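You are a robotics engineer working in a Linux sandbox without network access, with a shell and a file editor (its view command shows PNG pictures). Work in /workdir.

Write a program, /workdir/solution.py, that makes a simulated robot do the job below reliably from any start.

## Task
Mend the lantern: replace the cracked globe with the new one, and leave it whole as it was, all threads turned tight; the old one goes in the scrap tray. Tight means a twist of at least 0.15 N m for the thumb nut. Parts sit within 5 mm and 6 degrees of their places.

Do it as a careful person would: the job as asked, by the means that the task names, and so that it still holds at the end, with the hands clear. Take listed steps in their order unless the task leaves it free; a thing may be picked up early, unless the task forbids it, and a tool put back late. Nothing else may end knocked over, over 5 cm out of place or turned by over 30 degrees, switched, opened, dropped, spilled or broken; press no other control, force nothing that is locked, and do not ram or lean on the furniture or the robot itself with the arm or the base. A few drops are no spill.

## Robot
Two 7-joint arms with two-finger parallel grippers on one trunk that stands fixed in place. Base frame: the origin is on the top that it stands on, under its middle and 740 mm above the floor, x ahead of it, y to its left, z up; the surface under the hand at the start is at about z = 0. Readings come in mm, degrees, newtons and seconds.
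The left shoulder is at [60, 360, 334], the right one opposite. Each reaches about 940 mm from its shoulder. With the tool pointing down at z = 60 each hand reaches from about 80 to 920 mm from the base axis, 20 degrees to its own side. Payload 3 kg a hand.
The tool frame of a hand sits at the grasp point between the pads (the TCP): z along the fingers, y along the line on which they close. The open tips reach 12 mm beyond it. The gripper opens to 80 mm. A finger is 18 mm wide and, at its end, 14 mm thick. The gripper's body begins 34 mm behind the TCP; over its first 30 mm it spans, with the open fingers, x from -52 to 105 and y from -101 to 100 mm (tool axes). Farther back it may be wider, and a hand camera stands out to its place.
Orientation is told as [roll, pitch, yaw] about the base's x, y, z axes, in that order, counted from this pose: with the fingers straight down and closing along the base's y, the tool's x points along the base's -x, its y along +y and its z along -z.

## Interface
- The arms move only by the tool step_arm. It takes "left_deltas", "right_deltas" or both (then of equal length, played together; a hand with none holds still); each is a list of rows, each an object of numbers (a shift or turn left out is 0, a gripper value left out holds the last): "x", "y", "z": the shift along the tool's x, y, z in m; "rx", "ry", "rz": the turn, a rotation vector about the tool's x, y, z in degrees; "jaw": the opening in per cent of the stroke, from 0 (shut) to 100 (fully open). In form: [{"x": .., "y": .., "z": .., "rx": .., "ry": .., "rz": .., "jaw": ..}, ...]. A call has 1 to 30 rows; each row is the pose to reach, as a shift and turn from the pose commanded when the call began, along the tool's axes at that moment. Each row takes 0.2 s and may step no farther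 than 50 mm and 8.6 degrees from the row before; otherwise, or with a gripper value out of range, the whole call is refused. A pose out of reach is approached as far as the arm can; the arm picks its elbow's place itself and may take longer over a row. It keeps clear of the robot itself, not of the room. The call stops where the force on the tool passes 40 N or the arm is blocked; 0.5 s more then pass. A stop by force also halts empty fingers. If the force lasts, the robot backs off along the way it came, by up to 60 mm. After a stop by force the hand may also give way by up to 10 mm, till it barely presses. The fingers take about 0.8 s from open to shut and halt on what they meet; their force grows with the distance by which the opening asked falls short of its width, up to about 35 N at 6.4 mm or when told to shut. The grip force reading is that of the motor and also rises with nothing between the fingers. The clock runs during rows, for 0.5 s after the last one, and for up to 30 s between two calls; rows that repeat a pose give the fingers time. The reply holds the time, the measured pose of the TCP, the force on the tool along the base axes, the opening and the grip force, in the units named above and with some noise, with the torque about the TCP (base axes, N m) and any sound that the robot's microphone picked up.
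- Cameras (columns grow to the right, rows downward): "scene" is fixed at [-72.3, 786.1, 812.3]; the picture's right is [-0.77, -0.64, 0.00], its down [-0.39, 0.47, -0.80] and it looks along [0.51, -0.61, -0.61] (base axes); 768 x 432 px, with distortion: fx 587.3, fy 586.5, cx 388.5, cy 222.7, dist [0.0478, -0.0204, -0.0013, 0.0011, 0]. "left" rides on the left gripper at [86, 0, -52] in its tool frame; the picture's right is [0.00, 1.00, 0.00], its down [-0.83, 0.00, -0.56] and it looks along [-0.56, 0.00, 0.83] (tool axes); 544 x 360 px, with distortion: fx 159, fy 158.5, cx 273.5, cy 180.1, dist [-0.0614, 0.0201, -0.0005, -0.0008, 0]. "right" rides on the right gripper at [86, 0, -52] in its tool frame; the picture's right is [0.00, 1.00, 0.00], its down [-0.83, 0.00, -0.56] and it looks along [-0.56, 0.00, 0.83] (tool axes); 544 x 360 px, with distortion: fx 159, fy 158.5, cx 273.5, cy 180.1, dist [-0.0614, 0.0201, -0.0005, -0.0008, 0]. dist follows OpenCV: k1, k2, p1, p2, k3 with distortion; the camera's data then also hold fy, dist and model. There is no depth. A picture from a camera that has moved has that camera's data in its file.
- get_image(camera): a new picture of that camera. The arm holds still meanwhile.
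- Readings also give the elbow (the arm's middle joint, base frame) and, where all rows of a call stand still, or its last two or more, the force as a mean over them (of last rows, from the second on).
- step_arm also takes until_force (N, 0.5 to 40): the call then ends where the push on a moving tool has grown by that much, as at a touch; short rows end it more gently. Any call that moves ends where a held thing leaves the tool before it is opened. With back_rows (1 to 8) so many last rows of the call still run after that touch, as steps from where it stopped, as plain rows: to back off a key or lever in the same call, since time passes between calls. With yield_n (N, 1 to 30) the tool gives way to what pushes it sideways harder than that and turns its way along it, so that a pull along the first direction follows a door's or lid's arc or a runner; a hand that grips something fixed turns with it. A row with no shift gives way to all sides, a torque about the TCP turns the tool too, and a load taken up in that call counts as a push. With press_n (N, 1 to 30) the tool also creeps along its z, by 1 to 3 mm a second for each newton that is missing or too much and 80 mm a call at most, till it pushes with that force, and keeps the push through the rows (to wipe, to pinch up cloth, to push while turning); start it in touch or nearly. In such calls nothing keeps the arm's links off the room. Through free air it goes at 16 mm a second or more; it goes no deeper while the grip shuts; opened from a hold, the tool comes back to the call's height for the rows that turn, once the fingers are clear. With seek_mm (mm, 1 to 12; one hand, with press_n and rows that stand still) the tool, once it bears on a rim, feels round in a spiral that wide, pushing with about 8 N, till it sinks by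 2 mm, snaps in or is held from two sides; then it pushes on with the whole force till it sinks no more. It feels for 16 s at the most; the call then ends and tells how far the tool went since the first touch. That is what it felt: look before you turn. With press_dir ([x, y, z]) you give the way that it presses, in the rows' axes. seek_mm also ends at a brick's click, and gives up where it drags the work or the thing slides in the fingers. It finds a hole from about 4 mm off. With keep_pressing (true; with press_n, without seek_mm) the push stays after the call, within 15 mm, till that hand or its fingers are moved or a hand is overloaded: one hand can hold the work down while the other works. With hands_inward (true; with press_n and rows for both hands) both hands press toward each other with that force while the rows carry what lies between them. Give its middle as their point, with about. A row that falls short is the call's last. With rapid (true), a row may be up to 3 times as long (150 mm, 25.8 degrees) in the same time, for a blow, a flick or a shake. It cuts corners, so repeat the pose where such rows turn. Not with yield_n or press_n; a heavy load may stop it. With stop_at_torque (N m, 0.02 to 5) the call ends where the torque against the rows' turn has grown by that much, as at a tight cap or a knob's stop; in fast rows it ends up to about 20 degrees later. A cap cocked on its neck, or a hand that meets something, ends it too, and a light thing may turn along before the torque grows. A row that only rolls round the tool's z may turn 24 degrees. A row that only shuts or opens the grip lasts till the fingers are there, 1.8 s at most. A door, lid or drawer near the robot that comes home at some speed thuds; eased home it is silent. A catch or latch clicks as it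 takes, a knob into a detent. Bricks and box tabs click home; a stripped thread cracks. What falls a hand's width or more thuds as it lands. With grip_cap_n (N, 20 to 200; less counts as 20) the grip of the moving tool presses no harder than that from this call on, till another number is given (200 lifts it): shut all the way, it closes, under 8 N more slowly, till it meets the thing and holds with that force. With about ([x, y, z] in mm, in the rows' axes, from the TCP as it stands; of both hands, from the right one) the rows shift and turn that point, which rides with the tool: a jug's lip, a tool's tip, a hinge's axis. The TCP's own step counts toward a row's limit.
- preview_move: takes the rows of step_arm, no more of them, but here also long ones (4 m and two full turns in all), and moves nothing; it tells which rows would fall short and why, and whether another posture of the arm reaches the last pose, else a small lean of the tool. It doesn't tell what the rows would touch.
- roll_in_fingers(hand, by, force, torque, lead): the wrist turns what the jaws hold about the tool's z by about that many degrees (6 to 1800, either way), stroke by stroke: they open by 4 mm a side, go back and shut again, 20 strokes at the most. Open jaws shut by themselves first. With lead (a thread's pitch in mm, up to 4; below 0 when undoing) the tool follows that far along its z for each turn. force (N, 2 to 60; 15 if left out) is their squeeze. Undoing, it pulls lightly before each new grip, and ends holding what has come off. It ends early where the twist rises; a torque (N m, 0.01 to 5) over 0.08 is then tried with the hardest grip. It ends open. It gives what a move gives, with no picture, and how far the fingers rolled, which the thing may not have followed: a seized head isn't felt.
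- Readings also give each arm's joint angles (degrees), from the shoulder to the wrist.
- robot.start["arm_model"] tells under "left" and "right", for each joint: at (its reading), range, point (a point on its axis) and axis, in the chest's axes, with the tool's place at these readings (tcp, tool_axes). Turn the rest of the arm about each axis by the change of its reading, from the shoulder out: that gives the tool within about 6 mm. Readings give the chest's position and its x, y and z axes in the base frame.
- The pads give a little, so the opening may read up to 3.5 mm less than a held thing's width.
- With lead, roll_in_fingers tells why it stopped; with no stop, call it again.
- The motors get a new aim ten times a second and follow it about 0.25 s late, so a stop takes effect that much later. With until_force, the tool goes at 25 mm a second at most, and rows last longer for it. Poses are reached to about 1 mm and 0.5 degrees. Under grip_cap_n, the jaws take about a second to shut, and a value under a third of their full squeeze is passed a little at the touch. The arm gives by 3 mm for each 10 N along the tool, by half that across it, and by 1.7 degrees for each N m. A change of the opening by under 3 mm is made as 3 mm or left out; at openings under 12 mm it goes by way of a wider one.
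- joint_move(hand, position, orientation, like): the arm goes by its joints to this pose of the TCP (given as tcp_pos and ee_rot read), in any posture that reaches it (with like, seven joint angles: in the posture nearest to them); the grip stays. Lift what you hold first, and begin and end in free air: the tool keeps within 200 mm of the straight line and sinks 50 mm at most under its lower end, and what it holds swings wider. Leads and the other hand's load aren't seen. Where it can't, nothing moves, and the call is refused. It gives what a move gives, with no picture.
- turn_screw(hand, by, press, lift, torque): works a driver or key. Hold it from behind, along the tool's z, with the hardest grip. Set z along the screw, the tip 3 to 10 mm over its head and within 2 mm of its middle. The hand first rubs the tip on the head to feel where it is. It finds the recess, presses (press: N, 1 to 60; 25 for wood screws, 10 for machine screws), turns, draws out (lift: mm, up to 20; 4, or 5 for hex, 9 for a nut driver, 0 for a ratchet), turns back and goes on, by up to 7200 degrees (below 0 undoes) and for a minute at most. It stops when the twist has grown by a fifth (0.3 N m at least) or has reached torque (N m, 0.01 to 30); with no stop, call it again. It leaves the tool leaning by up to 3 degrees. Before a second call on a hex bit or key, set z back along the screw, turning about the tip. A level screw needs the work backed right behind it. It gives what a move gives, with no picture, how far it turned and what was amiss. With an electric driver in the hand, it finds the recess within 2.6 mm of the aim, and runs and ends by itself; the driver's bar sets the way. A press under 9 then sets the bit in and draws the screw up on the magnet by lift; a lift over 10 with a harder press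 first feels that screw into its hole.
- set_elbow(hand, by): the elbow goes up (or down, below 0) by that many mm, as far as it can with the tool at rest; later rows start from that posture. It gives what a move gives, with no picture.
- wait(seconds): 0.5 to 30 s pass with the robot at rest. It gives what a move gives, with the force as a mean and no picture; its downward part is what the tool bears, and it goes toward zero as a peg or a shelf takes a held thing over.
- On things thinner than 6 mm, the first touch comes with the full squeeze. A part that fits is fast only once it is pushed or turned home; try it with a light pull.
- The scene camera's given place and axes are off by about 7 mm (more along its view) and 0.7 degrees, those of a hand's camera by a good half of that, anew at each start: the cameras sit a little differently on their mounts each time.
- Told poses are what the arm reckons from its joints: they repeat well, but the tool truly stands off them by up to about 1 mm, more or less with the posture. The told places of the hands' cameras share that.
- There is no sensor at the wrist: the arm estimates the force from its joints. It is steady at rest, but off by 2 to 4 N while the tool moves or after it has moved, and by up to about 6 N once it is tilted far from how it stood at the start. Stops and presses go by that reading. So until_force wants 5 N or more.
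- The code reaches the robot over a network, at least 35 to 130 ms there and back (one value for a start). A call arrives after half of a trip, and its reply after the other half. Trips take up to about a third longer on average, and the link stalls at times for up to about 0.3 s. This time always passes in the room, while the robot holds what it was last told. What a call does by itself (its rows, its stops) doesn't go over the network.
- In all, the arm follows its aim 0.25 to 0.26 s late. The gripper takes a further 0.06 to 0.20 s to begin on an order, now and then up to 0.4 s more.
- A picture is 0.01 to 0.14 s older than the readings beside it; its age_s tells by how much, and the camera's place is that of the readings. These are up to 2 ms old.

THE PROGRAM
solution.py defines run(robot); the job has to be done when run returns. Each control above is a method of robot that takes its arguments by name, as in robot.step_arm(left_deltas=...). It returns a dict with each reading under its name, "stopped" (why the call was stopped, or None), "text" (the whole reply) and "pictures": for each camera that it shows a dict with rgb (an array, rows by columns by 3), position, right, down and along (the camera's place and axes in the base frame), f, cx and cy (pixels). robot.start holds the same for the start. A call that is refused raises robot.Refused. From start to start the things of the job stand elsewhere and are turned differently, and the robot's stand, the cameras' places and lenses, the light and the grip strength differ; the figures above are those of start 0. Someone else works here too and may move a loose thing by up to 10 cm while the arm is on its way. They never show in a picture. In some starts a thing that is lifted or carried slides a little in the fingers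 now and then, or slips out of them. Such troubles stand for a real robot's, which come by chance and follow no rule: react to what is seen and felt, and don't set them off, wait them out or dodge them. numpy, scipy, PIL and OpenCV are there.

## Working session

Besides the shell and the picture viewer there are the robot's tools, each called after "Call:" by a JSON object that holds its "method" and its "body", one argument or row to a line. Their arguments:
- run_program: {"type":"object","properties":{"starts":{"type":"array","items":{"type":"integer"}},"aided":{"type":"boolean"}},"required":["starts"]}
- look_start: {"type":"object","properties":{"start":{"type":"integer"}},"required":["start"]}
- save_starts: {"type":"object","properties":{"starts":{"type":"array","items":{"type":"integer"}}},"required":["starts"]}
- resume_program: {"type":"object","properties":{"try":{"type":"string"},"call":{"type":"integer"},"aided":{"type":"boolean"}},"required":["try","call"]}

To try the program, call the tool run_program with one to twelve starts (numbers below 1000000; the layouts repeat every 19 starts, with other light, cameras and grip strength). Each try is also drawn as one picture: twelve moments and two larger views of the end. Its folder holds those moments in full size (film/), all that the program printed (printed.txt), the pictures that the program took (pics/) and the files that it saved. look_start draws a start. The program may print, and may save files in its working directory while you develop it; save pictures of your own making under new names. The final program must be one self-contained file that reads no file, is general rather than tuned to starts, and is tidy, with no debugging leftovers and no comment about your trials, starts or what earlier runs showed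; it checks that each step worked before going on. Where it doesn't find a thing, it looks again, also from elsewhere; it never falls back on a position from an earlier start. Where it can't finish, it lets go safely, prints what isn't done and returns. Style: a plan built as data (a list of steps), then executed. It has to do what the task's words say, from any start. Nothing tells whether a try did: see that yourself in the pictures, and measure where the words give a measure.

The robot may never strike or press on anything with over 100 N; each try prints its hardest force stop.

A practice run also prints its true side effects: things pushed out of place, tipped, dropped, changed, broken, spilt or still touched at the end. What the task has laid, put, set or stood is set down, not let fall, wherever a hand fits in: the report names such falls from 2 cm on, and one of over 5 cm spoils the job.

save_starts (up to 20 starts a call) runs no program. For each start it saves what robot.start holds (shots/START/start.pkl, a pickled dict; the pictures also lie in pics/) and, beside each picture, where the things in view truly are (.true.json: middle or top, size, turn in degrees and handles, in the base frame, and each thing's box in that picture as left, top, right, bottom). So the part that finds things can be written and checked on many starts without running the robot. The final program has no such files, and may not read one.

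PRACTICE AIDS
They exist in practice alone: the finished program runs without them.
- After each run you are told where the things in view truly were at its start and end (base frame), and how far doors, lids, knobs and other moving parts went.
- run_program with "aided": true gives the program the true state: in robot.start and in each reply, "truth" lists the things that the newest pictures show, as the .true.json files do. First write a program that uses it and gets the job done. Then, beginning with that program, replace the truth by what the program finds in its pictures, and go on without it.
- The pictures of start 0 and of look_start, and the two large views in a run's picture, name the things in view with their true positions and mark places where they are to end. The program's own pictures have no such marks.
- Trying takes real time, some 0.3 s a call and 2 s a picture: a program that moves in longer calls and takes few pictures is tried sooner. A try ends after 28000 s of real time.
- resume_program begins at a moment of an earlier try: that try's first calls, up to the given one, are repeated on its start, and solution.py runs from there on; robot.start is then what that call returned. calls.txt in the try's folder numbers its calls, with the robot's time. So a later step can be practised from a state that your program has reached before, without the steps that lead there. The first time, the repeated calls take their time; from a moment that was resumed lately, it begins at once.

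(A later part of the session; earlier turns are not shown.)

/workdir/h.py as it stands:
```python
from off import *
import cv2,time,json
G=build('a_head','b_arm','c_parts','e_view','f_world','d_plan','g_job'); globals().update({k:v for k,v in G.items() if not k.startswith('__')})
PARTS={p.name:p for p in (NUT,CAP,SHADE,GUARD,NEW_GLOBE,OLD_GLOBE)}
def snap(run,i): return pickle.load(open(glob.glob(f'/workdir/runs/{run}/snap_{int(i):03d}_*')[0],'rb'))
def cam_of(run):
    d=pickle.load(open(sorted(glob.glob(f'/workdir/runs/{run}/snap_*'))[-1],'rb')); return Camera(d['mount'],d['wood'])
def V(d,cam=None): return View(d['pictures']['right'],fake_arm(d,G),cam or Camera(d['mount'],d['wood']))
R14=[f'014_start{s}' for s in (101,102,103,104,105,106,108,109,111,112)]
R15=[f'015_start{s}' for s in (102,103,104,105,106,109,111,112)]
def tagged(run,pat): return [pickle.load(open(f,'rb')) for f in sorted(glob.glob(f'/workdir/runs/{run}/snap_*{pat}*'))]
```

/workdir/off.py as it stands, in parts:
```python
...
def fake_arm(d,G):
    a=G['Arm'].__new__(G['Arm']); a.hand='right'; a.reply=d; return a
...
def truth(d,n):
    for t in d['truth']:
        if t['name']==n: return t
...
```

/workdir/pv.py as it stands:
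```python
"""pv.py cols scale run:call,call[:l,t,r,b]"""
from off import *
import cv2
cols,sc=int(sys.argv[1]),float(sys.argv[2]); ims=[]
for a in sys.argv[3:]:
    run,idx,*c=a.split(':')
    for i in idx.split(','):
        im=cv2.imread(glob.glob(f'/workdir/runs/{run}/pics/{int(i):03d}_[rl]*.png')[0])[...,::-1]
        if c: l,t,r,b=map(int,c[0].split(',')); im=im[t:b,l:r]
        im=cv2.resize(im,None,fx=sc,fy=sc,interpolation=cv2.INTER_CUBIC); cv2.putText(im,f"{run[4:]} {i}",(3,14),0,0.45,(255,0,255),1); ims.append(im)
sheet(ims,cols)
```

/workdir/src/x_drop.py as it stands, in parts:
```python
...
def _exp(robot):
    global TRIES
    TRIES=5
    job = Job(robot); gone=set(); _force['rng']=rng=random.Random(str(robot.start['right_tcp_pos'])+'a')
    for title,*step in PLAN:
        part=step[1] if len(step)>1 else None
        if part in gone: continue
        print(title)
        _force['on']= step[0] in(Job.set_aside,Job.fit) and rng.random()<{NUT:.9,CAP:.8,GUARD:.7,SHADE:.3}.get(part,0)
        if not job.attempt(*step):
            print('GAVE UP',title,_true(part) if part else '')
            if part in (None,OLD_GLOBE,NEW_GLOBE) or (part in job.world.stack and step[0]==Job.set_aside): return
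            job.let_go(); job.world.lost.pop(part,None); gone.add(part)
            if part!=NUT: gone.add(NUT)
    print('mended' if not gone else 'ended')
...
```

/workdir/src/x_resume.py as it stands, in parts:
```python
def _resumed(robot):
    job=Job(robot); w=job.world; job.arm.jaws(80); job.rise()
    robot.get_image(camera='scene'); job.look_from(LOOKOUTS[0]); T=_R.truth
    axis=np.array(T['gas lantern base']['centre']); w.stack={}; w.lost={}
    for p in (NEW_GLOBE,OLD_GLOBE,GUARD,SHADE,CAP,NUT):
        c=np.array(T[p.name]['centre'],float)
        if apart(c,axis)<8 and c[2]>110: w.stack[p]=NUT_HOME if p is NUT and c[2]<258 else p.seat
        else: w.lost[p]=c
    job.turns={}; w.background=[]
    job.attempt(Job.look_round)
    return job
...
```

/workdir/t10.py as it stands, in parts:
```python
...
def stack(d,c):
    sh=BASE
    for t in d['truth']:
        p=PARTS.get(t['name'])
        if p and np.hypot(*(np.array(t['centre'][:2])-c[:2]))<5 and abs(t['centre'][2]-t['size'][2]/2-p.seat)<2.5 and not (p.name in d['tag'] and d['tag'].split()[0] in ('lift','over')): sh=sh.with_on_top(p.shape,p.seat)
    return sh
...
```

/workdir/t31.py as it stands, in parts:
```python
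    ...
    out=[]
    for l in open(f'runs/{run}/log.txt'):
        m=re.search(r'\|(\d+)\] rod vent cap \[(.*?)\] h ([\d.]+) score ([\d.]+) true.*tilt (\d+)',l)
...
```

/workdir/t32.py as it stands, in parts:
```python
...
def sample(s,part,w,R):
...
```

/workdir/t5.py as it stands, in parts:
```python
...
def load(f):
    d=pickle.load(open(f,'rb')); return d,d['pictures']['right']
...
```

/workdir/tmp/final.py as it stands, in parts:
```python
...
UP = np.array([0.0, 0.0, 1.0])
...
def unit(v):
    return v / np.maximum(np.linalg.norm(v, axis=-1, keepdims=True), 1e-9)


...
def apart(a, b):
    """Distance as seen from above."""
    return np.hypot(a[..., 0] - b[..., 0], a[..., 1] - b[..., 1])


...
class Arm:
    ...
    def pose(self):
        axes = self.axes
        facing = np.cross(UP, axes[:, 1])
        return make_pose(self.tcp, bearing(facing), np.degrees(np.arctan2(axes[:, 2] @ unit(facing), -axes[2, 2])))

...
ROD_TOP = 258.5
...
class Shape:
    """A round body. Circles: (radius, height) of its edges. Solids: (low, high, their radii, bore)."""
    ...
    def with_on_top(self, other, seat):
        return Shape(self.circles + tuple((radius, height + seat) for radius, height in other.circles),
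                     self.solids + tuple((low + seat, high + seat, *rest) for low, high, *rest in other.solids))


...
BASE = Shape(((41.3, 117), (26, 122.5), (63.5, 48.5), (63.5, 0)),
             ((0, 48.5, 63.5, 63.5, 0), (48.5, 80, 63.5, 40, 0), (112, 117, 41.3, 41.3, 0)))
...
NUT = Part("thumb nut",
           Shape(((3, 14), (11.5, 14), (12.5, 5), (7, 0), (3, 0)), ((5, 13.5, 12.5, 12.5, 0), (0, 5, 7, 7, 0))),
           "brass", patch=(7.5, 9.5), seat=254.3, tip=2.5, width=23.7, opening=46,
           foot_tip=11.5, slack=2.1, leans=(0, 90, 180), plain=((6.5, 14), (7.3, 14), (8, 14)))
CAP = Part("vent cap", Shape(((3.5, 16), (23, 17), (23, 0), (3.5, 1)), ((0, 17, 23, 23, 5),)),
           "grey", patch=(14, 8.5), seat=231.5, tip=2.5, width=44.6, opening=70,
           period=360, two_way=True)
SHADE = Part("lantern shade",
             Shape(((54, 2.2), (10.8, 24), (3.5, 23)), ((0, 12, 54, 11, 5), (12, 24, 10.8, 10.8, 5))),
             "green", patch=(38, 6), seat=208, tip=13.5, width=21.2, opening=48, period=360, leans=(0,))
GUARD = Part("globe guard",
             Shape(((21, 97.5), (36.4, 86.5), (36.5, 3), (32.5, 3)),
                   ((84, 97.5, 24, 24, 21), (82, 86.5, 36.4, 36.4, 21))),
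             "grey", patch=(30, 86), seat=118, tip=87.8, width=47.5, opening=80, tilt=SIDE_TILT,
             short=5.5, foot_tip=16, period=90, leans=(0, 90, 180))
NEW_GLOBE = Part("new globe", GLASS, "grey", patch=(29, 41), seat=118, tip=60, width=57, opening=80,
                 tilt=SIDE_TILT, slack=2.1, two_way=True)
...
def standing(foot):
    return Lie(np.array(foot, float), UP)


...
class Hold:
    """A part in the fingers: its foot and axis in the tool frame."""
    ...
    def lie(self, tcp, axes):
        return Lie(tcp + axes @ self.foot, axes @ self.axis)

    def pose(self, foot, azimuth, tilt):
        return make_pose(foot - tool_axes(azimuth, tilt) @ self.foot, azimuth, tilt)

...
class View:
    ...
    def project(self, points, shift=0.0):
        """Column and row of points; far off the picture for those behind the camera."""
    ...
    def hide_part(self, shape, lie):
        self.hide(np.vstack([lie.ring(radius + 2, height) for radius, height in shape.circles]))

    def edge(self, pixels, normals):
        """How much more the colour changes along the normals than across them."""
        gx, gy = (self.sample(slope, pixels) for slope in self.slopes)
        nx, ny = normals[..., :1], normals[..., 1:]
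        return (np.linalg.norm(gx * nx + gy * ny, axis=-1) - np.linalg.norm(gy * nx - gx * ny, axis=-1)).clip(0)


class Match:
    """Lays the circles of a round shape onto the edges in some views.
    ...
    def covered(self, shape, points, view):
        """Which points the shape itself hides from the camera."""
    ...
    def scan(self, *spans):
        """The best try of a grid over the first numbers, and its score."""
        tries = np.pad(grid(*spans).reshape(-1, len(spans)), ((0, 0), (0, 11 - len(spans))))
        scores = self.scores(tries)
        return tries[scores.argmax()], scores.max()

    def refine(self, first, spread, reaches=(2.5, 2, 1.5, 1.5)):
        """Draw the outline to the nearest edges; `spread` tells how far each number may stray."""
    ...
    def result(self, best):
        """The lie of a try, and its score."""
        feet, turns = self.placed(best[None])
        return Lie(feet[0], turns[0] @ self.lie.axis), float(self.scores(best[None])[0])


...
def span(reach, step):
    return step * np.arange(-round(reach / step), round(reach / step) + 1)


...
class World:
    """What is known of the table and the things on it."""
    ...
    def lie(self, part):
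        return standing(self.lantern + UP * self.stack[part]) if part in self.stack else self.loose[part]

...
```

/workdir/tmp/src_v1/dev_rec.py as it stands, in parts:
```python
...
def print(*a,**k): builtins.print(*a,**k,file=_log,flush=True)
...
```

```bash
cd /workdir; cat src/x_grip.py; for r in runs/015_*; do echo "$r: $(grep -v '^ *\[.*t=\|lie\|rod\|lantern seen\|reach\|spots\|carry\|down' $r/log.txt | sed 's/  */ /g; s/trouble: it slipped out of the fingers/DROP/; s/\[[0-9|]*\] SLID.*/SLID/; s/\[[0-9|]*\] hold off.*//' | tr '\n' ';' | cut -c1-700)"; done; for r in runs/013_* runs/010_*; do grep -l "left the tool" $r/*.txt; done
```

```text
def _exp(robot):
    job = Job(robot)
    for title,*step in PLAN[:5]:
        if not job.attempt(*step): return
    VAR=[dict(tip=88.3,short=0.,width=47.5),dict(tip=87.8,short=5.5,width=47.5),dict(tip=69.8,short=5.,width=72.0)]
    tally=[]
    for k in range(15):
        for n,v in VAR[(k+2)%3].items(): object.__setattr__(GUARD,n,v)
        print('VARIANT',(k+2)%3)
        def go(job,part):
            here=job.world.lie(part).foot
            job.bring(part, lambda: [s for s in job.routes.parking(part) if apart(s,here)>60][:2] or job.routes.parking(part))
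        if not job.attempt(go,GUARD): break
_run=_exp
_take=Job.take
def _take2(self,route):
    _take(self,route); print('   took',route.hold.part.name,'w',self.arm.width)
Job.take=_take2
runs/015_start102:  mount [-0.8 0.5 7.4 0.1 -0.3 -0.1] [338.7 176. 0. ] true c=[339.0, 178.0, 255.0] tilt 0 yaw -66.0; took thumb nut w 23.5; took vent cap w 44.7; DROP; DROP; took vent cap w 45.2; took lantern shade w 20.9;VARIANT 2; took globe guard w 70.2; SLID;VARIANT 0; took globe guard w 48.1;VARIANT 1; took globe guard w 47.0;VARIANT 2; took globe guard w 71.9;VARIANT 0; trouble: the globe guard is not where it should be; took globe guard w 47.0; ;VARIANT 1; took globe guard w 48.1;VARIANT 2; took globe guard w 70.2;VARIANT 0; took globe guard w 48.1;VARIANT 1; took globe guard w 47.0;VARIANT 2; took globe guard w 71.9;VARIANT 0; took globe guard w 47.0;VARIANT 1; took globe guard w 48.4; ; ;VARIANT 2; 
runs/015_start103:  mount [ 2.4 3.2 -2.6 -0.2 0.1 -0. ] [388.3 219.4 0. ] true c=[390.0, 220.0, 255.0] tilt 0 yaw -164.0; took thumb nut w 23.8; took vent cap w 44.5; DROP; took vent cap w 45.5; took lantern shade w 21.5;VARIANT 2; took globe guard w 70.2;VARIANT 0; took globe guard w 48.2;VARIANT 1; took globe guard w 48.2;VARIANT 2; took globe guard w 72.0;VARIANT 0; took globe guard w 48.2;VARIANT 1; took globe guard w 48.2;VARIANT 2; took globe guard w 72.2;VARIANT 0; took globe guard w 48.2;VARIANT 1; took globe guard w 48.2;VARIANT 2; took globe guard w 72.0; DROP; trouble: the globe guard is not in sight; [446|114] missing ['globe guard']; trouble: the globe guard is not where it was; took globe guard w
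runs/015_start104:  mount [ 4.4 2.6 -2.1 0.2 -0.1 0.2] [290.4 121.8 0. ] true c=[291.0, 123.0, 255.0] tilt 0 yaw -63.0; took thumb nut w 24.1; took vent cap w 43.6; took lantern shade w 20.9;VARIANT 2; took globe guard w 72.0;VARIANT 0; took globe guard w 48.2;VARIANT 1; took globe guard w 48.2;VARIANT 2; took globe guard w 72.0;VARIANT 0; took globe guard w 48.2;VARIANT 1; took globe guard w 48.2;VARIANT 2; took globe guard w 72.0;VARIANT 0; took globe guard w 48.2; DROP; took globe guard w 47.9;VARIANT 1; took globe guard w 46.8; SLID;VARIANT 2; took globe guard w 72.4;VARIANT 0; took globe guard w 47.2;VARIANT 1; took globe guard w 46.8;VARIANT 2; took globe guard w 72.4;VARIANT 0; took globe guard w 47.2; 
runs/015_start105:  mount [ 0.4 -0.9 -1.8 -0.3 -0.2 -0.3] [316.4 208. 0. ] true c=[315.0, 210.0, 255.0] tilt 0 yaw -121.0; took thumb nut w 24.2; took vent cap w 45.2; took lantern shade w 21.4;VARIANT 2; took globe guard w 70.2; SLID; ;VARIANT 0; DROP; took globe guard w 47.2;VARIANT 1; took globe guard w 46.8;VARIANT 2; trouble: the globe guard is not where it should be; took globe guard w 70.6; DROP; took globe guard w 70.2; took globe guard w 70.2; DROP; took globe guard w 70.2; ; ;VARIANT 0; took globe guard w 47.2;VARIANT 1; took globe guard w 46.8;VARIANT 2; took globe guard w 72.2;VARIANT 0; DROP; took globe guard w 47.2;VARIANT 1; took globe guard w 46.8;VARIANT 2; took globe guard w 70.2; ; ;VARIANT 
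runs/015_start106:  mount [ 4.7 2.9 -9. 0.3 -0.2 0. ] [492. 180.2 0. ] true c=[492.0, 179.0, 255.0] tilt 0 yaw -101.0; took thumb nut w 23.7; SLID; ; ; took vent cap w 45.4; took lantern shade w 19.8;VARIANT 2; took globe guard w 71.0;VARIANT 0; took globe guard w 47.0;VARIANT 1; took globe guard w 47.0;VARIANT 2; took globe guard w 70.1;VARIANT 0; took globe guard w 47.0;VARIANT 1; took globe guard w 47.0;VARIANT 2; took globe guard w 72.0;VARIANT 0; took globe guard w 47.0;VARIANT 1; took globe guard w 47.0;VARIANT 2; took globe guard w 72.0;VARIANT 0; took globe guard w 47.4;VARIANT 1; took globe guard w 47.4;VARIANT 2; took globe guard w 72.0;VARIANT 0; took globe guard w 47.4;VARIANT 1; took globe guard w
runs/015_start109:  mount [ 1.2 -0.2 -5.7 0.2 -0.2 -0.3] [286.9 168.5 0. ] true c=[286.0, 169.0, 255.0] tilt 0 yaw -89.0; took thumb nut w 23.5; SLID; took vent cap w 44.4; took lantern shade w 19.9; SLID;VARIANT 2; took globe guard w 70.1;VARIANT 0; took globe guard w 47.0;VARIANT 1; took globe guard w 46.8;VARIANT 2; took globe guard w 70.1; ; ;VARIANT 0; took globe guard w 47.0;VARIANT 1; took globe guard w 46.8;VARIANT 2; took globe guard w 70.1;VARIANT 0; took globe guard w 47.0; ; ;VARIANT 1; took globe guard w 46.8;VARIANT 2; DROP; took globe guard w 70.1; ; ;VARIANT 0; took globe guard w 47.0;VARIANT 1; took globe guard w 46.8;VARIANT 2; took globe guard w 70.1; SLID;VARIANT 0; took globe guard w 48.0;
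runs/015_start111:  mount [-2.8 0. 3.2 -0.2 0.4 0.4] [491.8 17.3 0. ] true c=[493.0, 17.0, 255.0] tilt 0 yaw -173.0; took thumb nut w 23.8; took vent cap w 45.4; took lantern shade w 21.3;VARIANT 2; took globe guard w 72.0;VARIANT 0; took globe guard w 47.9;VARIANT 1; took globe guard w 47.6;VARIANT 2; took globe guard w 71.7;VARIANT 0; took globe guard w 47.6;VARIANT 1; took globe guard w 47.6;VARIANT 2; took globe guard w 71.1; DROP; took globe guard w 71.4; ; ; DROP; took globe guard w 70.3;VARIANT 0; took globe guard w 48.2;VARIANT 1; took globe guard w 47.0;VARIANT 2; took globe guard w 72.0;VARIANT 0; took globe guard w 48.2;VARIANT 1; took globe guard w 48.4;VARIANT 2; took globe guard w 72.0;VARIANT 0;
runs/015_start112:  mount [ 1.4 -1.3 -0.8 -0.1 -0.4 -0.5] [206.2 125.9 0. ] true c=[206.0, 127.0, 255.0] tilt 0 yaw -67.0; took thumb nut w 23.8; took vent cap w 45.1; took lantern shade w 21.1;VARIANT 2; took globe guard w 71.7;VARIANT 0; took globe guard w 47.5; ;VARIANT 1; trouble: the globe guard has moved; [179|48] missing ['globe guard']; took globe guard w 47.7;VARIANT 2; took globe guard w 71.7;VARIANT 0; took globe guard w 47.7;VARIANT 1; took globe guard w 46.6; SLID;VARIANT 2; took globe guard w 70.2; ; ;VARIANT 0; took globe guard w 47.1; ; ;VARIANT 1; took globe guard w 46.9; ;VARIANT 2; took globe guard w 70.2;VARIANT 0; took globe guard w 47.1; DROP; trouble: the globe guard is not in sight; tro
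runs/010_start102/log.txt
runs/010_start103/log.txt
runs/010_start104/log.txt
runs/010_start105/log.txt
runs/010_start111/log.txt
runs/010_start111/printed.txt
runs/010_start112/log.txt
```

```bash
cd /workdir; grep -n "wait\|roll" runs/017_start203/calls.txt | tr '\n' ';'; echo; ls runs/017_start203/pics | grep png | tr '\n' ' ' | sed 's/_right.png//g' | cut -c1-1100; ls runs/017_start203/film; cat runs/017_start203/pics/300*.json 2>/dev/null | head -30
```

```text
41:41 132.1 s roll_in_fingers;42:42 206.7 s roll_in_fingers;43:43 238.3 s roll_in_fingers;48:48 250.1 s wait;196:196 484.5 s wait;505:505 933.4 s roll_in_fingers;506:506 996.0 s roll_in_fingers;507:507 1031.8 s roll_in_fingers;
000_left.png 000 000_scene.png 003 006 008 011 013 017 019 022 027 030 032 036 039 041 043 065 067 069 072 074 077 079 082 085 088 090 092 100 105 108 110 112 114 124 129 132 134 136 138 148 152 156 158 160 162 173 177 180 182 184 187 197 202 205 207 209 211 225 227 229 231 233 236 239 241 244 246 249 251 258 266 269 271 274 276 278 286 296 299 301 303 305 314 323 326 328 330 332 341 349 357 365 373 381 390 398 406 414 417 420 422 424 432 440 448 456 465 473 478 486 494 502 505 508 510 512 520 529 532 534 536 538 549 551 553 557 559 561 563 565 
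00_0s.png
01_27s.png
02_49s.png
03_207s.png
04_267s.png
05_333s.png
06_389s.png
07_484s.png
08_569s.png
09_707s.png
10_830s.png
11_1063s.png
```

View /workdir/runs/017_start203/film.png

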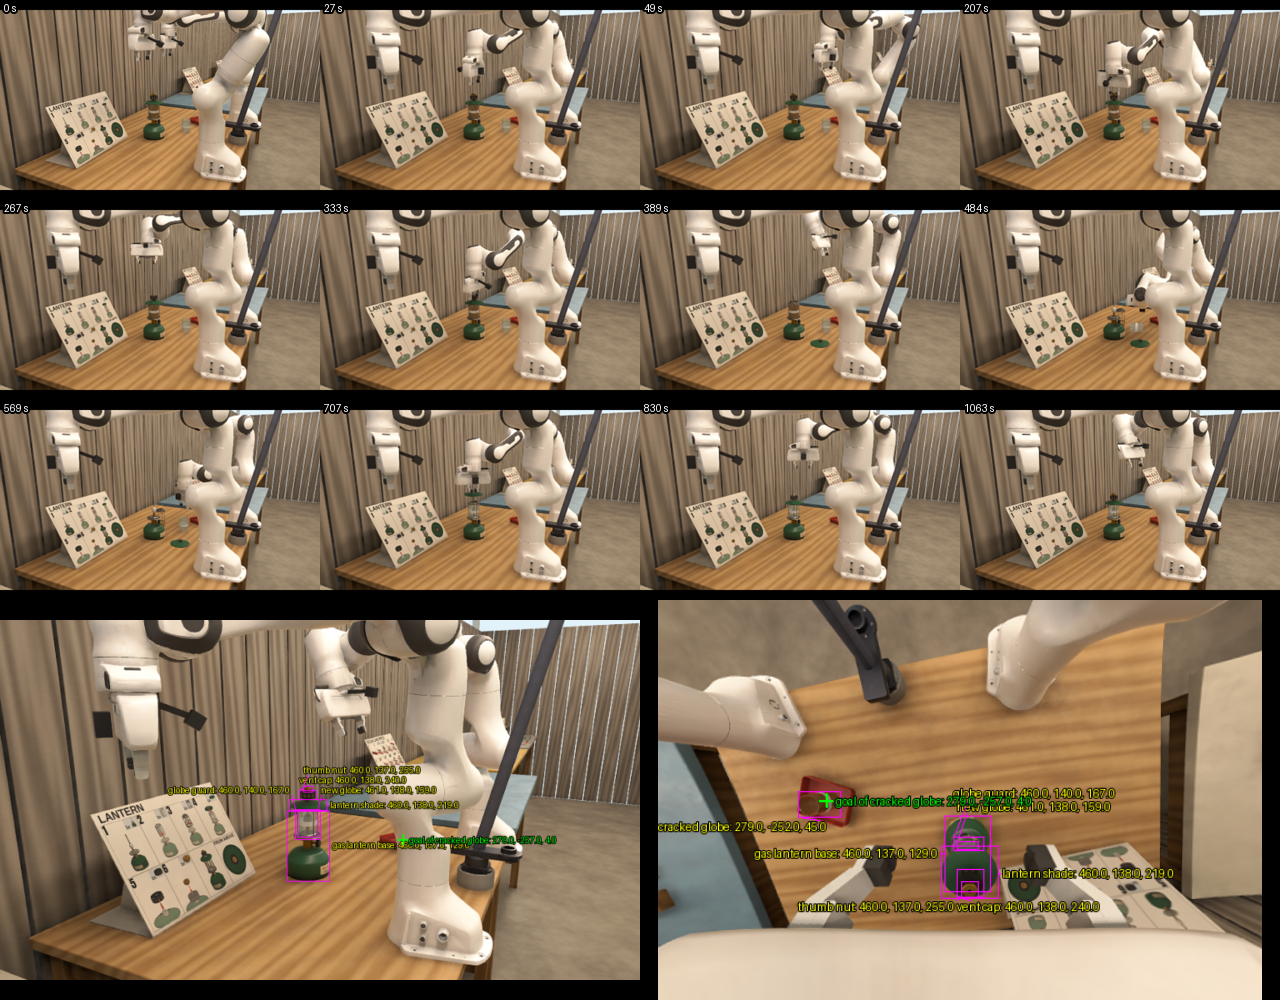

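```bash
cd /workdir; python3 pv.py 6 1.12 017_start203:303,305,314,323,330,332,341,349,357,365,373,381,390,398,406,414,424,432,440,456,473,478,494,502:178,90,370,300; sed -n '300,400p' runs/017_start203/calls.txt | awk '{printf "%s %s %s; ", $1,$2,substr($4,1,4)}'
```

```text
300 658.8 get_; 301 659.6 step; 302 659.8 get_; 303 662.2 step; 304 663.0 step; 305 663.8 step; 306 664.6 step; 307 665.4 step; 308 667.1 step; 309 671.0 step; 310 671.1 get_; 311 672.0 step; 312 672.8 step; 313 673.6 step; 314 674.4 step; 315 676.6 step; 316 677.7 step; 317 678.5 step; 318 678.6 get_; 319 679.5 step; 320 680.3 step; 321 681.1 step; 322 681.9 step; 323 683.2 step; 324 684.4 step; 325 685.2 step; 326 685.3 get_; 327 686.1 step; 328 686.9 step; 329 687.8 step; 330 688.6 step; 331 690.0 step; 332 691.1 step; 333 691.9 step; 334 692.0 get_; 335 692.9 step; 336 693.7 step; 337 694.5 step; 338 695.3 step; 339 696.6 step; 340 697.8 step; 341 698.6 step; 342 698.7 get_; 343 699.5 step; 344 700.3 step; 345 701.1 step; 346 702.0 step; 347 703.3 step; 348 704.4 step; 349 705.2 step; 350 705.3 get_; 351 706.2 step; 352 707.0 step; 353 707.8 step; 354 708.6 step; 355 709.9 step; 356 711.0 step; 357 711.8 step; 358 711.9 get_; 359 712.8 step; 360 713.6 step; 361 714.4 step; 362 715.2 step; 363 716.5 step; 364 717.7 step; 365 718.5 step; 366 718.6 get_; 367 719.4 step; 368 720.2 step; 369 721.0 step; 370 721.9 step; 371 723.2 step; 372 724.4 step; 373 725.2 step; 374 725.3 get_; 375 726.1 step; 376 726.9 step; 377 727.7 step; 378 728.5 step; 379 731.7 step; 380 732.9 step; 381 734.3 step; 382 734.4 get_; 383 735.7 step; 384 739.3 join; 385 739.4 get_; 386 745.2 join; 387 745.3 get_; 388 747.6 step; 389 747.7 get_; 390 748.5 step; 391 748.6 get_; 392 750.9 step; 393 751.7 step; 394 752.5 step; 395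 753.3 step; 396 754.1 step; 397 755.9 step; 398 761.2 step; 399 761.3 get_; 400 762.2 step; 
```

View /workdir/tmp/m.png

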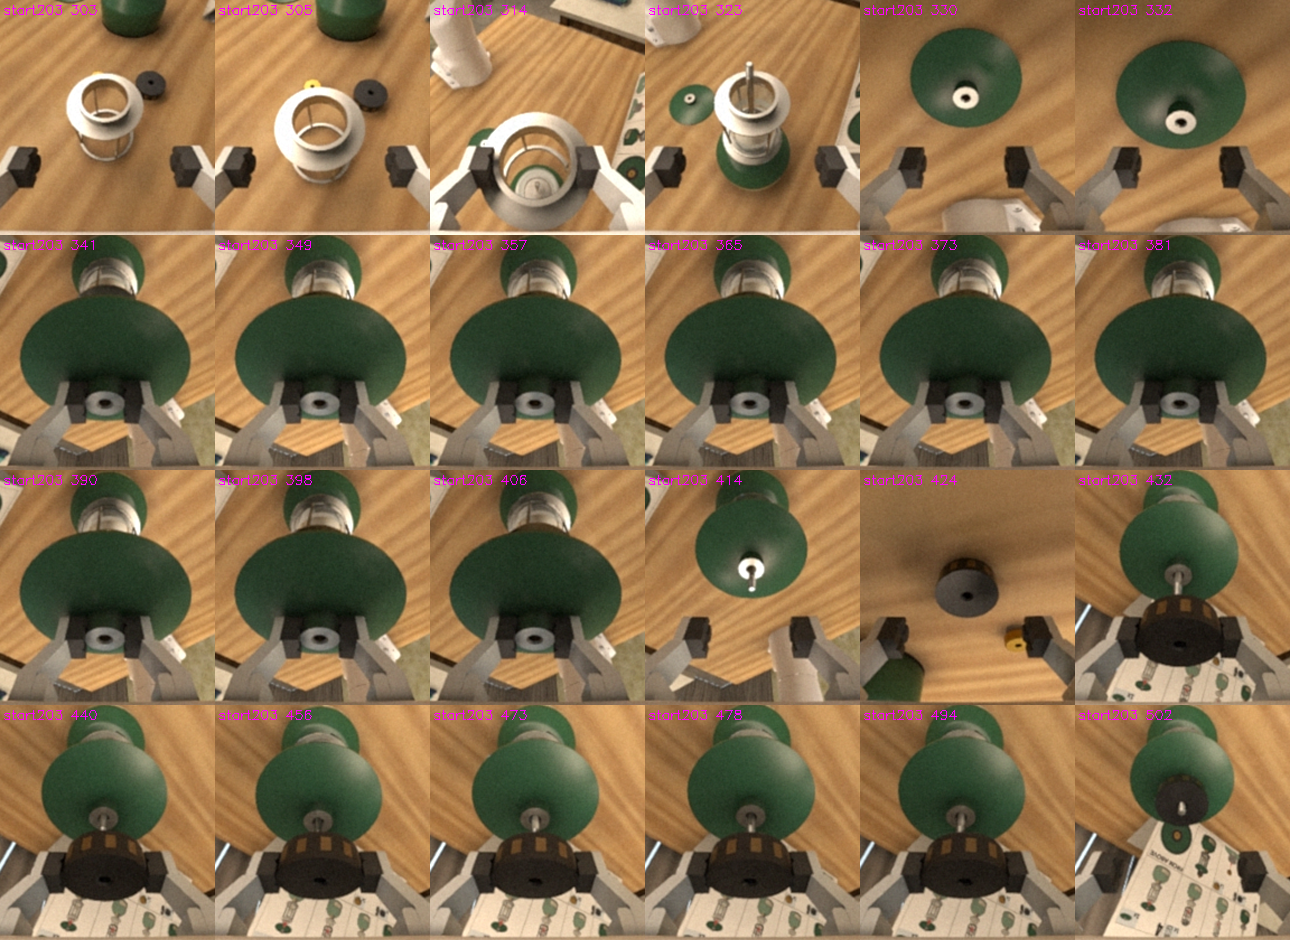

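```bash
cd /workdir; for r in runs/014_* runs/016_*; do echo -n "$(basename $r): "; awk '/^[a-z]/{if(n)printf "%s=%d ",t,n; t=$3; if($0~/set the/)t="nut"; n=0} /down \[.* [12][0-9][0-9]\.[0-9 ]*\]/{n++} END{print ""}' $r/log.txt; done; cat > t34.py <<'E'
from h import *
import re
ROD=Shape(((3,ROD_TOP),))
def shape(w,skip=(),rod=False):
    s=BASE
    for p,z in w.stack.items(): s=s.with_on_top(Shape((),p.shape.solids) if p in skip else p.shape,z)
    return Shape(s.circles+((3,ROD_TOP),)*rod,s.solids)
res={}
for run in sorted(os.path.basename(r) for r in glob.glob('runs/01[46]_*')):
    for f in sorted(glob.glob(f'runs/{run}/snap_*confirm*')):
        d=pickle.load(open(f,'rb')); T={t['name']:t for t in d['truth']}
        if 'gas lantern base' not in T: continue
        c=np.array(T['gas lantern base']['centre'])*[1,1,0.]
        if apart(np.array(d['right_tcp_pos']),c)>90 or d['right_tcp_pos'][2]<150: continue
        w=World(); w.stack={p:(p.seat) for p in (NEW_GLOBE,GUARD,SHADE,CAP,NUT) if p.name in T and apart(np.array(T[p.name]['centre']),c)<8 and T[p.name]['centre'][2]>110}
        if GUARD not in w.stack: continue
        v=V(d); out=[]
        for sk,rod in (((),0),((GUARD,),0),((GUARD,),3)):
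            m=Match([v],shape(w,sk,rod),standing(d['lantern'])); first,_=m.scan(span(6,1.5),span(6,1.5)); lie,sc=m.result(m.refine(first,[1.5,1.5])); out.append(f'{(lie.foot-d["lantern"])[:2].round(1)} {sc:.2f}')
        print(run[1:],list(w.stack)[-1].name[-5:],'true',(c-d['lantern'])[:2].round(1),'guard',(np.array(T[GUARD.name]['centre'])-d['lantern'])[:2].round(1),'|',*out)
E
python3 t34.py | sed 's/  */ /g'
```

```text
014_start101: new=1 globe=1 shade=1 vent=1 nut=1 
014_start102: new=1 globe=1 shade=1 vent=1 nut=1 
014_start103: new=1 globe=9 
014_start104: new=1 globe=1 shade=1 vent=1 nut=2 
014_start105: new=1 globe=1 shade=1 vent=1 nut=1 
014_start106: new=1 globe=1 shade=1 vent=1 nut=1 
014_start108: new=1 globe=1 shade=1 vent=1 nut=1 
014_start109: 
014_start111: new=1 globe=2 shade=1 vent=1 nut=1 
014_start112: new=1 globe=7 shade=1 vent=1 nut=1 
016_start0: 
016_start1: new=1 globe=6 shade=2 vent=1 nut=1 
016_start2: new=1 
016_start3: new=18 
016_start4: new=1 globe=1 shade=1 vent=1 
016_start5: new=1 shade=8 vent=6 
016_start6: new=1 globe=1 shade=2 vent=1 nut=1 
016_start7: new=1 globe=1 
016_start8: 
016_start9: new=1 globe=1 
16_start1 guard true [9.2 2.8] guard [6.2 0.8] | [5.8 0.4] 0.51 [8.5 2.1] 0.50 [8.2 1.9] 0.51
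16_start1 shade true [3.4 2.4] guard [0.4 0.4] | [3.4 1.3] 0.65 [3.2 1.3] 0.66 [3.4 1.3] 0.64
16_start1 t cap true [0.1 1.2] guard [-2.9 -0.8] | [0. 0.3] 0.63 [0. 0.3] 0.63 [-0. 0.1] 0.63
16_start1 b nut true [0.2 1.1] guard [-2.8 -0.9] | [0.1 0.4] 0.67 [0.1 0.4] 0.67 [0.1 0.4] 0.67
16_start4 guard true [ 0.4 -1.3] guard [ 0.4 -1.3] | [ 0.2 -0.9] 0.59 [-0.7 -0. ] 0.49 [-1.3 -0.7] 0.52
16_start4 shade true [ 0.5 -0.7] guard [ 0.5 -0.7] | [0.4 0.4] 0.63 [0.4 0.4] 0.65 [0.3 0.5] 0.61
16_start4 t cap true [ 0.3 -0.9] guard [ 0.3 -0.9] | [0.1 0.3] 0.66 [0.1 0.2] 0.67 [0.2 0.3] 0.68
16_start6 guard true [3.8 1.2] guard [0.8 0.2] | [0.3 0. ] 0.55 [1.5 0.3] 0.50 [1.4 0.1] 0.53
16_start6 shade true [3.7 1.2] guard [0.7 0.2] | [0.4 0.6] 0.68 [0.4 0.6] 0.69 [0.5 0.6] 0.70
16_start6 t cap true [3.3 0.8] guard [ 0.3 -0.2] | [ 0.6 -0. ] 0.65 [ 0.6 -0. ] 0.65 [ 0.6 -0.1] 0.67
16_start6 b nut true [2.9 0.8] guard [-0.1 -0.2] | [0.2 0.1] 0.66 [0.2 0.1] 0.66 [0.2 0.1] 0.66
16_start7 guard true [-0. 1.5] guard [-0. -0.5] | [ 0.3 -0.6] 0.54 [-0.1 0.5] 0.57 [-0. 0.4] 0.56
16_start9 guard true [-0.9 -0.6] guard [0.1 0.4] | [0.8 0.7] 0.62 [-0.4 -0.2] 0.55 [-0.6 -0.4] 0.56
```

```bash
cd /workdir; cat > t35.py <<'E'
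from h import *
import re
def shape(w,skip=(),rod=0):
    s=BASE
    for p,z in w.stack.items():
        if p not in skip: s=s.with_on_top(p.shape,z)
    return Shape(s.circles+((3,ROD_TOP),)*rod,s.solids)
for run in sorted(os.path.basename(r) for r in glob.glob('runs/01[46]_*')):
    last=None
    for f in sorted(glob.glob(f'runs/{run}/snap_*watch_hold*')):
        d=pickle.load(open(f,'rb')); T={t['name']:t for t in d['truth']}
        if 'gas lantern base' not in T or not d.get('hold'): continue
        c=np.array(T['gas lantern base']['centre'])*[1,1,0.]; part=PARTS[d['hold'][0]]
        if apart(np.array(d['right_tcp_pos']),c)>40 or d['right_tcp_pos'][2]<150 or part is last: continue
        last=part; order=[NEW_GLOBE,GUARD,SHADE,CAP,NUT]
        if part not in order: continue
        w=World(); w.stack={p:p.seat for p in order[:order.index(part)]}
        v=V(d); out=[]; a=fake_arm(d,G); v.hide_part(part.shape,Hold(part,*d['hold'][1:]).lie(a.tcp,a.axes))
        for sk,rod in (((GUARD,),0),((GUARD,),2)):
            m=Match([v],shape(w,sk,rod),standing(d['lantern'])); first,_=m.scan(span(6,1.5),span(6,1.5)); lie,sc=m.result(m.refine(first,[1.5,1.5])); out.append(f'{(lie.foot-d["lantern"])[:2].round(1)} {sc:.2f}')
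        n=len(re.findall(r'\[(\d+)\] down.*',''.join(l for l in open(f'runs/{run}/log.txt') if re.match(r' +\[(\d+)\] down',l) and 0<int(re.match(r' +\[(\d+)',l)[1])-d['call']<9 and 'False' in l)))
        print(run[1:].replace('start',''),part.name[-5:],'MISS' if n else '','true',(c-d['lantern'])[:2].round(1),'|',*out)
E
python3 t35.py | sed 's/  */ /g'
```

```text
14_101 globe true [1. 0.4] | [-6. -6.] 0.00 [-6. -6.] 0.00
14_101 guard true [1.2 0.5] | [-6. -6.] 0.00 [-6. -6.] 0.00
14_101 shade true [1.4 0.8] | [-0.3 1.1] 0.48 [-0.3 1.1] 0.48
14_101 t cap true [1.6 0.6] | [-0.2 0.2] 0.64 [-0.2 0.2] 0.64
14_101 b nut true [1.5 0.5] | [-0.3 -0. ] 0.57 [-0.2 -0.1] 0.58
14_102 globe true [0.5 1. ] | [-6. -6.] 0.00 [-6. -6.] 0.00
14_102 guard true [0.6 1.2] | [-6. -6.] 0.00 [-6. -6.] 0.00
14_102 shade true [0.8 1.2] | [ 0.9 -0.1] 0.55 [ 0.9 -0.1] 0.55
14_102 t cap true [1. 1.3] | [-0. -0.4] 0.63 [-0. -0.4] 0.63
14_102 b nut true [0.8 1.5] | [-0.3 0. ] 0.61 [-0.3 -0. ] 0.60
14_103 globe true [1.8 0.9] | [-6. -6.] 0.00 [-6. -6.] 0.00
14_103 guard true [1.1 1.2] | [-6. -6.] 0.00 [-6. -6.] 0.00
14_104 globe true [0. 1.8] | [-6. -6.] 0.00 [-6. -6.] 0.00
14_104 guard true [1. 1.9] | [-6. -6.] 0.00 [-6. -6.] 0.00
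14_104 shade true [1.7 1.9] | [0.7 0. ] 0.48 [0.7 0. ] 0.48
14_104 t cap true [1.5 1.8] | [0.5 0.1] 0.66 [0.5 0.1] 0.66
14_104 b nut true [0.8 1.7] | [-0.1 -0.3] 0.63 [-0.1 -0.3] 0.62
14_105 globe true [-1.2 1. ] | [-6. -6.] 0.00 [-6. -6.] 0.00
14_105 guard true [-1.1 1.2] | [-6. -6.] 0.00 [-6. -6.] 0.00
14_105 shade true [-0.8 1.3] | [0.2 0.3] 0.42 [0.2 0.3] 0.42
14_105 t cap true [-0.8 1.4] | [-0. -0.3] 0.63 [-0. -0.3] 0.63
14_105 b nut true [-0.8 1.5] | [ 0.2 -0.3] 0.61 [ 0.2 -0.4] 0.60
14_106 globe true [-0.1 -0.8] | [-6. -6.] 0.00 [-6. -6.] 0.00
14_106 guard true [-0.3 -1. ] | [-6. -6.] 0.00 [-6. -6.] 0.00
14_106 shade true [-0.6 -1. ] | [-0.4 0.2] 0.58 [-0.4 0.2] 0.58
14_106 t cap true [ 0. -1.5] | [0.4 0. ] 0.63 [0.4 0. ] 0.63
14_106 b nut true [ 0.1 -1.4] | [0.1 0.1] 0.63 [0.1 0. ] 0.62
14_108 globe true [ 0.1 -0.5] | [-6. -6.] 0.00 [-6. -6.] 0.00
14_108 guard true [ 0.4 -0.7] | [-6. -6.] 0.00 [-6. -6.] 0.00
14_108 shade true [ 0.3 -0.7] | [ 0.4 -0.1] 0.50 [ 0.4 -0.1] 0.50
14_108 t cap true [ 0.2 -0.9] | [0. 0.2] 0.62 [0. 0.2] 0.62
14_108 b nut true [ 0.3 -1.1] | [-0. 0.4] 0.60 [0. 0.3] 0.58
14_111 globe true [ 1.1 -0.4] | [-6. -6.] 0.00 [-6. -6.] 0.00
14_111 guard true [ 1.1 -0.4] | [-6. -6.] 0.00 [-6. -6.] 0.00
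14_111 shade true [ 1.2 -0.4] | [-0.4 0.5] 0.47 [-0.4 0.5] 0.47
14_111 t cap true [ 1.5 -0.5] | [-0.5 -0.1] 0.60 [-0.5 -0.1] 0.60
14_111 b nut true [ 1.7 -0.5] | [ 0.1 -0.2] 0.62 [ 0.1 -0.2] 0.61
14_112 globe true [-0.7 1.3] | [-6. -6.] 0.00 [-6. -6.] 0.00
14_112 guard true [-0.6 1.2] | [-6. -6.] 0.00 [-6. -6.] 0.00
14_112 shade true [-0.3 -2. ] | [ 0.1 -3. ] 0.48 [ 0.1 -3. ] 0.48
14_112 t cap true [-0.3 -1.1] | [-0.3 -1.4] 0.65 [-0.3 -1.4] 0.65
14_112 b nut true [-0.1 -0.4] | [-0.5 -1.3] 0.67 [-0.4 -1.4] 0.65
16_1 globe true [-0.1 0.7] | [-6. -6.] 0.00 [-6. -6.] 0.00
16_1 guard MISS true [9.2 2.8] | [-6. -6.] 0.00 [-6. -6.] 0.00
16_1 shade MISS true [3.4 2.4] | [3.8 1.9] 0.62 [3.8 1.9] 0.62
16_1 t cap true [0.1 1.2] | [-0.1 1. ] 0.66 [-0.1 1. ] 0.66
16_1 b nut true [0.2 1.1] | [-0.2 0.4] 0.62 [-0.1 0.3] 0.59
16_2 globe true [0.4 0.3] | [-6. -6.] 0.00 [-6. -6.] 0.00
16_2 t cap true [0.4 0.1] | [0.4 0.6] 0.38 [0.4 0.6] 0.38
16_3 globe MISS true [-0.6 2.1] | [-6. -6.] 0.00 [-6. -6.] 0.00
16_4 globe true [ 0.4 -1.2] | [-6. -6.] 0.00 [-6. -6.] 0.00
16_4 guard true [ 0.4 -1.3] | [-6. -6.] 0.00 [-6. -6.] 0.00
16_4 shade true [ 0.5 -0.7] | [0.2 0.2] 0.46 [0.2 0.2] 0.46
16_4 t cap true [ 0.3 -0.9] | [-0.1 -0.2] 0.69 [-0.1 -0.2] 0.69
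16_5 globe true [-1. -1.] | [-6. -6.] 0.00 [-6. -6.] 0.00
16_5 shade MISS true [-1.2 -1.5] | [ 0.1 -0.2] 0.60 [ 0.1 -0.2] 0.60
16_5 t cap true [-1.3 -1.4] | [-0.3 -0.1] 0.37 [-0.3 -0.1] 0.37
16_6 globe true [1.9 0.7] | [-6. -6.] 0.00 [-6. -6.] 0.00
16_6 guard true [2.6 0.9] | [-6. -6.] 0.00 [-6. -6.] 0.00
16_6 shade MISS true [3.7 1.2] | [1.3 0.6] 0.50 [1.3 0.6] 0.50
16_6 t cap true [3.3 0.8] | [0.6 0.2] 0.66 [0.6 0.2] 0.66
16_6 b nut true [2.9 0.8] | [-0.1 0.2] 0.60 [-0.1 0.2] 0.60
16_7 globe true [0.2 1.2] | [-6. -6.] 0.00 [-6. -6.] 0.00
16_7 guard true [-0. 1.5] | [-6. -6.] 0.00 [-6. -6.] 0.00
16_9 globe true [-1.1 -0.1] | [-6. -6.] 0.00 [-6. -6.] 0.00
16_9 guard true [-0.9 -0.6] | [-6. -6.] 0.00 [-6. -6.] 0.00
16_9 t cap true [-1.4 -0.9] | [-0.4 -0.1] 0.37 [-0.4 -0.1] 0.37
```

```bash
cd /workdir; cat > t36.py <<'E'
from h import *
for run in R14+['016_start4','016_start6']:
    out=[]; last=None
    for f in sorted(glob.glob(f'runs/{run}/snap_*')):
        d=pickle.load(open(f,'rb')); t=truth(d,'globe guard')
        if not t: continue
        a=fake_arm(d,G); held=d.get('hold') and d['hold'][0]=='globe guard'
        near=np.linalg.norm(a.tcp-t['centre'])<130 and 'find_again' in d['tag'] and a.pose[4]>50
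        k=(round(t['yaw']),held,near and round(a.pose[3]))
        if k!=last and (held or near or last is None or k[0]!=last[0]): out.append(f"{'H' if held else 'N' if near else ''}{t['yaw']:.0f}"+(f"(rel {(t['yaw']-a.pose[3])%90:.0f})" if held or near else ''))
        last=k
    print(run,*out[:22])
E
python3 t36.py
```

```text
014_start101 -110 -109 H-140(rel 25) H-139(rel 25) H-110(rel 26) -109
014_start102 -66 H177(rel 12) 179 H179(rel 14) H-61(rel 14) H-60(rel 15)
014_start103 -164 H-164(rel 76) -165 -166 H-165(rel 75)
014_start104 -63 H-63(rel 42) -62 -37 H-26(rel 71) H1(rel 16)
014_start105 -121 H-121(rel 89) H-121(rel 74)
014_start106 -101 H-71(rel 49) H-101(rel 34)
014_start108 -83 H-53(rel 67) H-83(rel 67)
014_start109 -89
014_start111 -173 H-173(rel 37) H-172(rel 38) H-172(rel 53)
014_start112 -67 H-122(rel 43) H-61(rel 44) H-60(rel 45) H-61(rel 45) H-60(rel 45) -66 H-66(rel 39)
016_start4 -98 N-98(rel 37) -97 H8(rel 15) N8(rel 68) H9(rel 69) N9(rel 69) H27(rel 69)
016_start6 -109 N-109(rel 26) -120 N-120(rel 15) H-150(rel 15) N-150(rel 15) 53 N53(rel 68) H19(rel 4) N19(rel 3) H-58(rel 15) N-58(rel 77) H-59(rel 75) -60 N-60(rel 75) H-60(rel 75)
```

```bash
cd /workdir; cat > t37.py <<'E'
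from h import *
def bars(view,lie,R=35.0):
    angles=np.arange(0,90,1.0)
    A=np.radians(angles[:,None,None]+90*np.arange(4)[:,None]+np.zeros(14)); Z=np.linspace(12,76,14)
    P=np.stack([R*np.cos(A),R*np.sin(A),Z+0*A],-1)
    m=Match([view],GUARD.shape,lie); seen=~m.covered(GUARD.shape,P.reshape(-1,3),view).reshape(A.shape)
    P=P+lie.foot; side=unit(np.cross(P-view.position,UP)); px=view.project(P); n=unit(view.project(P+side/10)-px)
    e=np.minimum(*[view.edge(view.project(P+s*side),n) for s in (-1.3,1.3)]); w=seen*view.sample(view.open,px)
    sc=(w*e/(e+2.5)).sum((1,2))/(w.sum((1,2))+5)
    return angles[sc.argmax()],sc.max()
res={}
for run in R14[:6]+R15[:3]+['016_start1','016_start4','016_start6','016_start7','016_start9']:
    for f in sorted(glob.glob(f'runs/{run}/snap_*')):
        if not any(k in f for k in('find_again','watch_hold','confirm')): continue
        d=pickle.load(open(f,'rb')); t=truth(d,'globe guard'); a=fake_arm(d,G)
        if not t or t['tilt']>3 or np.linalg.norm(a.tcp-t['centre'])>130 or a.pose[4]<50: continue
        c=np.array(t['centre'],float); held=bool(d.get('hold')) and d['hold'][0]=='globe guard'
        if d.get('hold') and not held: continue
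        v=V(d); lie=standing(c-UP*49); m=Match([v],GUARD.shape,lie); lie,_=m.result(m.refine(np.zeros(11),[1,1,1]))
        b,s=bars(v,lie); k=('held' if held else 'lantern' if c[2]>110 else 'table')+('' if held else str(int(np.linalg.norm(a.tcp-c)>88)))
        res.setdefault(k,[]).append((round(((b-t['yaw'])%90)),round(float(s),2)))
for k,v in res.items(): print(k,len(v),' '.join(f'{a}({s})' for a,s in v[:45]))
E
python3 t37.py
```

```text
held 147 44(0.14) 44(0.14) 44(0.17) 45(0.2) 46(0.2) 47(0.19) 44(0.07) 61(0.0) 48(0.01) 45(0.23) 46(0.07) 45(0.28) 46(0.28) 43(0.19) 44(0.09) 44(0.14) 45(0.21) 45(0.16) 45(0.13) 46(0.21) 45(0.24) 45(0.36) 45(0.35) 45(0.24) 46(0.3) 44(0.06) 46(0.05) 46(0.05) 46(0.05) 47(0.05) 45(0.15) 43(0.31) 44(0.31) 43(0.36) 46(0.49) 45(0.07) 46(0.05) 46(0.31) 46(0.31) 46(0.38) 46(0.44) 47(0.22) 47(0.08) 46(0.21) 46(0.26)
lantern1 11 81(0.37) 45(0.48) 14(0.36) 45(0.42) 20(0.47) 59(0.37) 1(0.35) 31(0.37) 64(0.37) 7(0.49) 45(0.53)
lantern0 6 45(0.28) 87(0.3) 47(0.37) 89(0.35) 44(0.25) 16(0.22)
table1 19 45(0.41) 46(0.37) 45(0.42) 10(0.44) 45(0.38) 68(0.4) 44(0.4) 29(0.44) 31(0.4) 45(0.34) 69(0.34) 8(0.37) 13(0.36) 47(0.38) 65(0.42) 88(0.47) 88(0.48) 87(0.49) 87(0.45)
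table0 14 6(0.25) 46(0.35) 45(0.28) 46(0.47) 45(0.5) 32(0.28) 45(0.37) 46(0.26) 47(0.31) 49(0.35) 42(0.31) 44(0.41) 17(0.29) 44(0.46)
```

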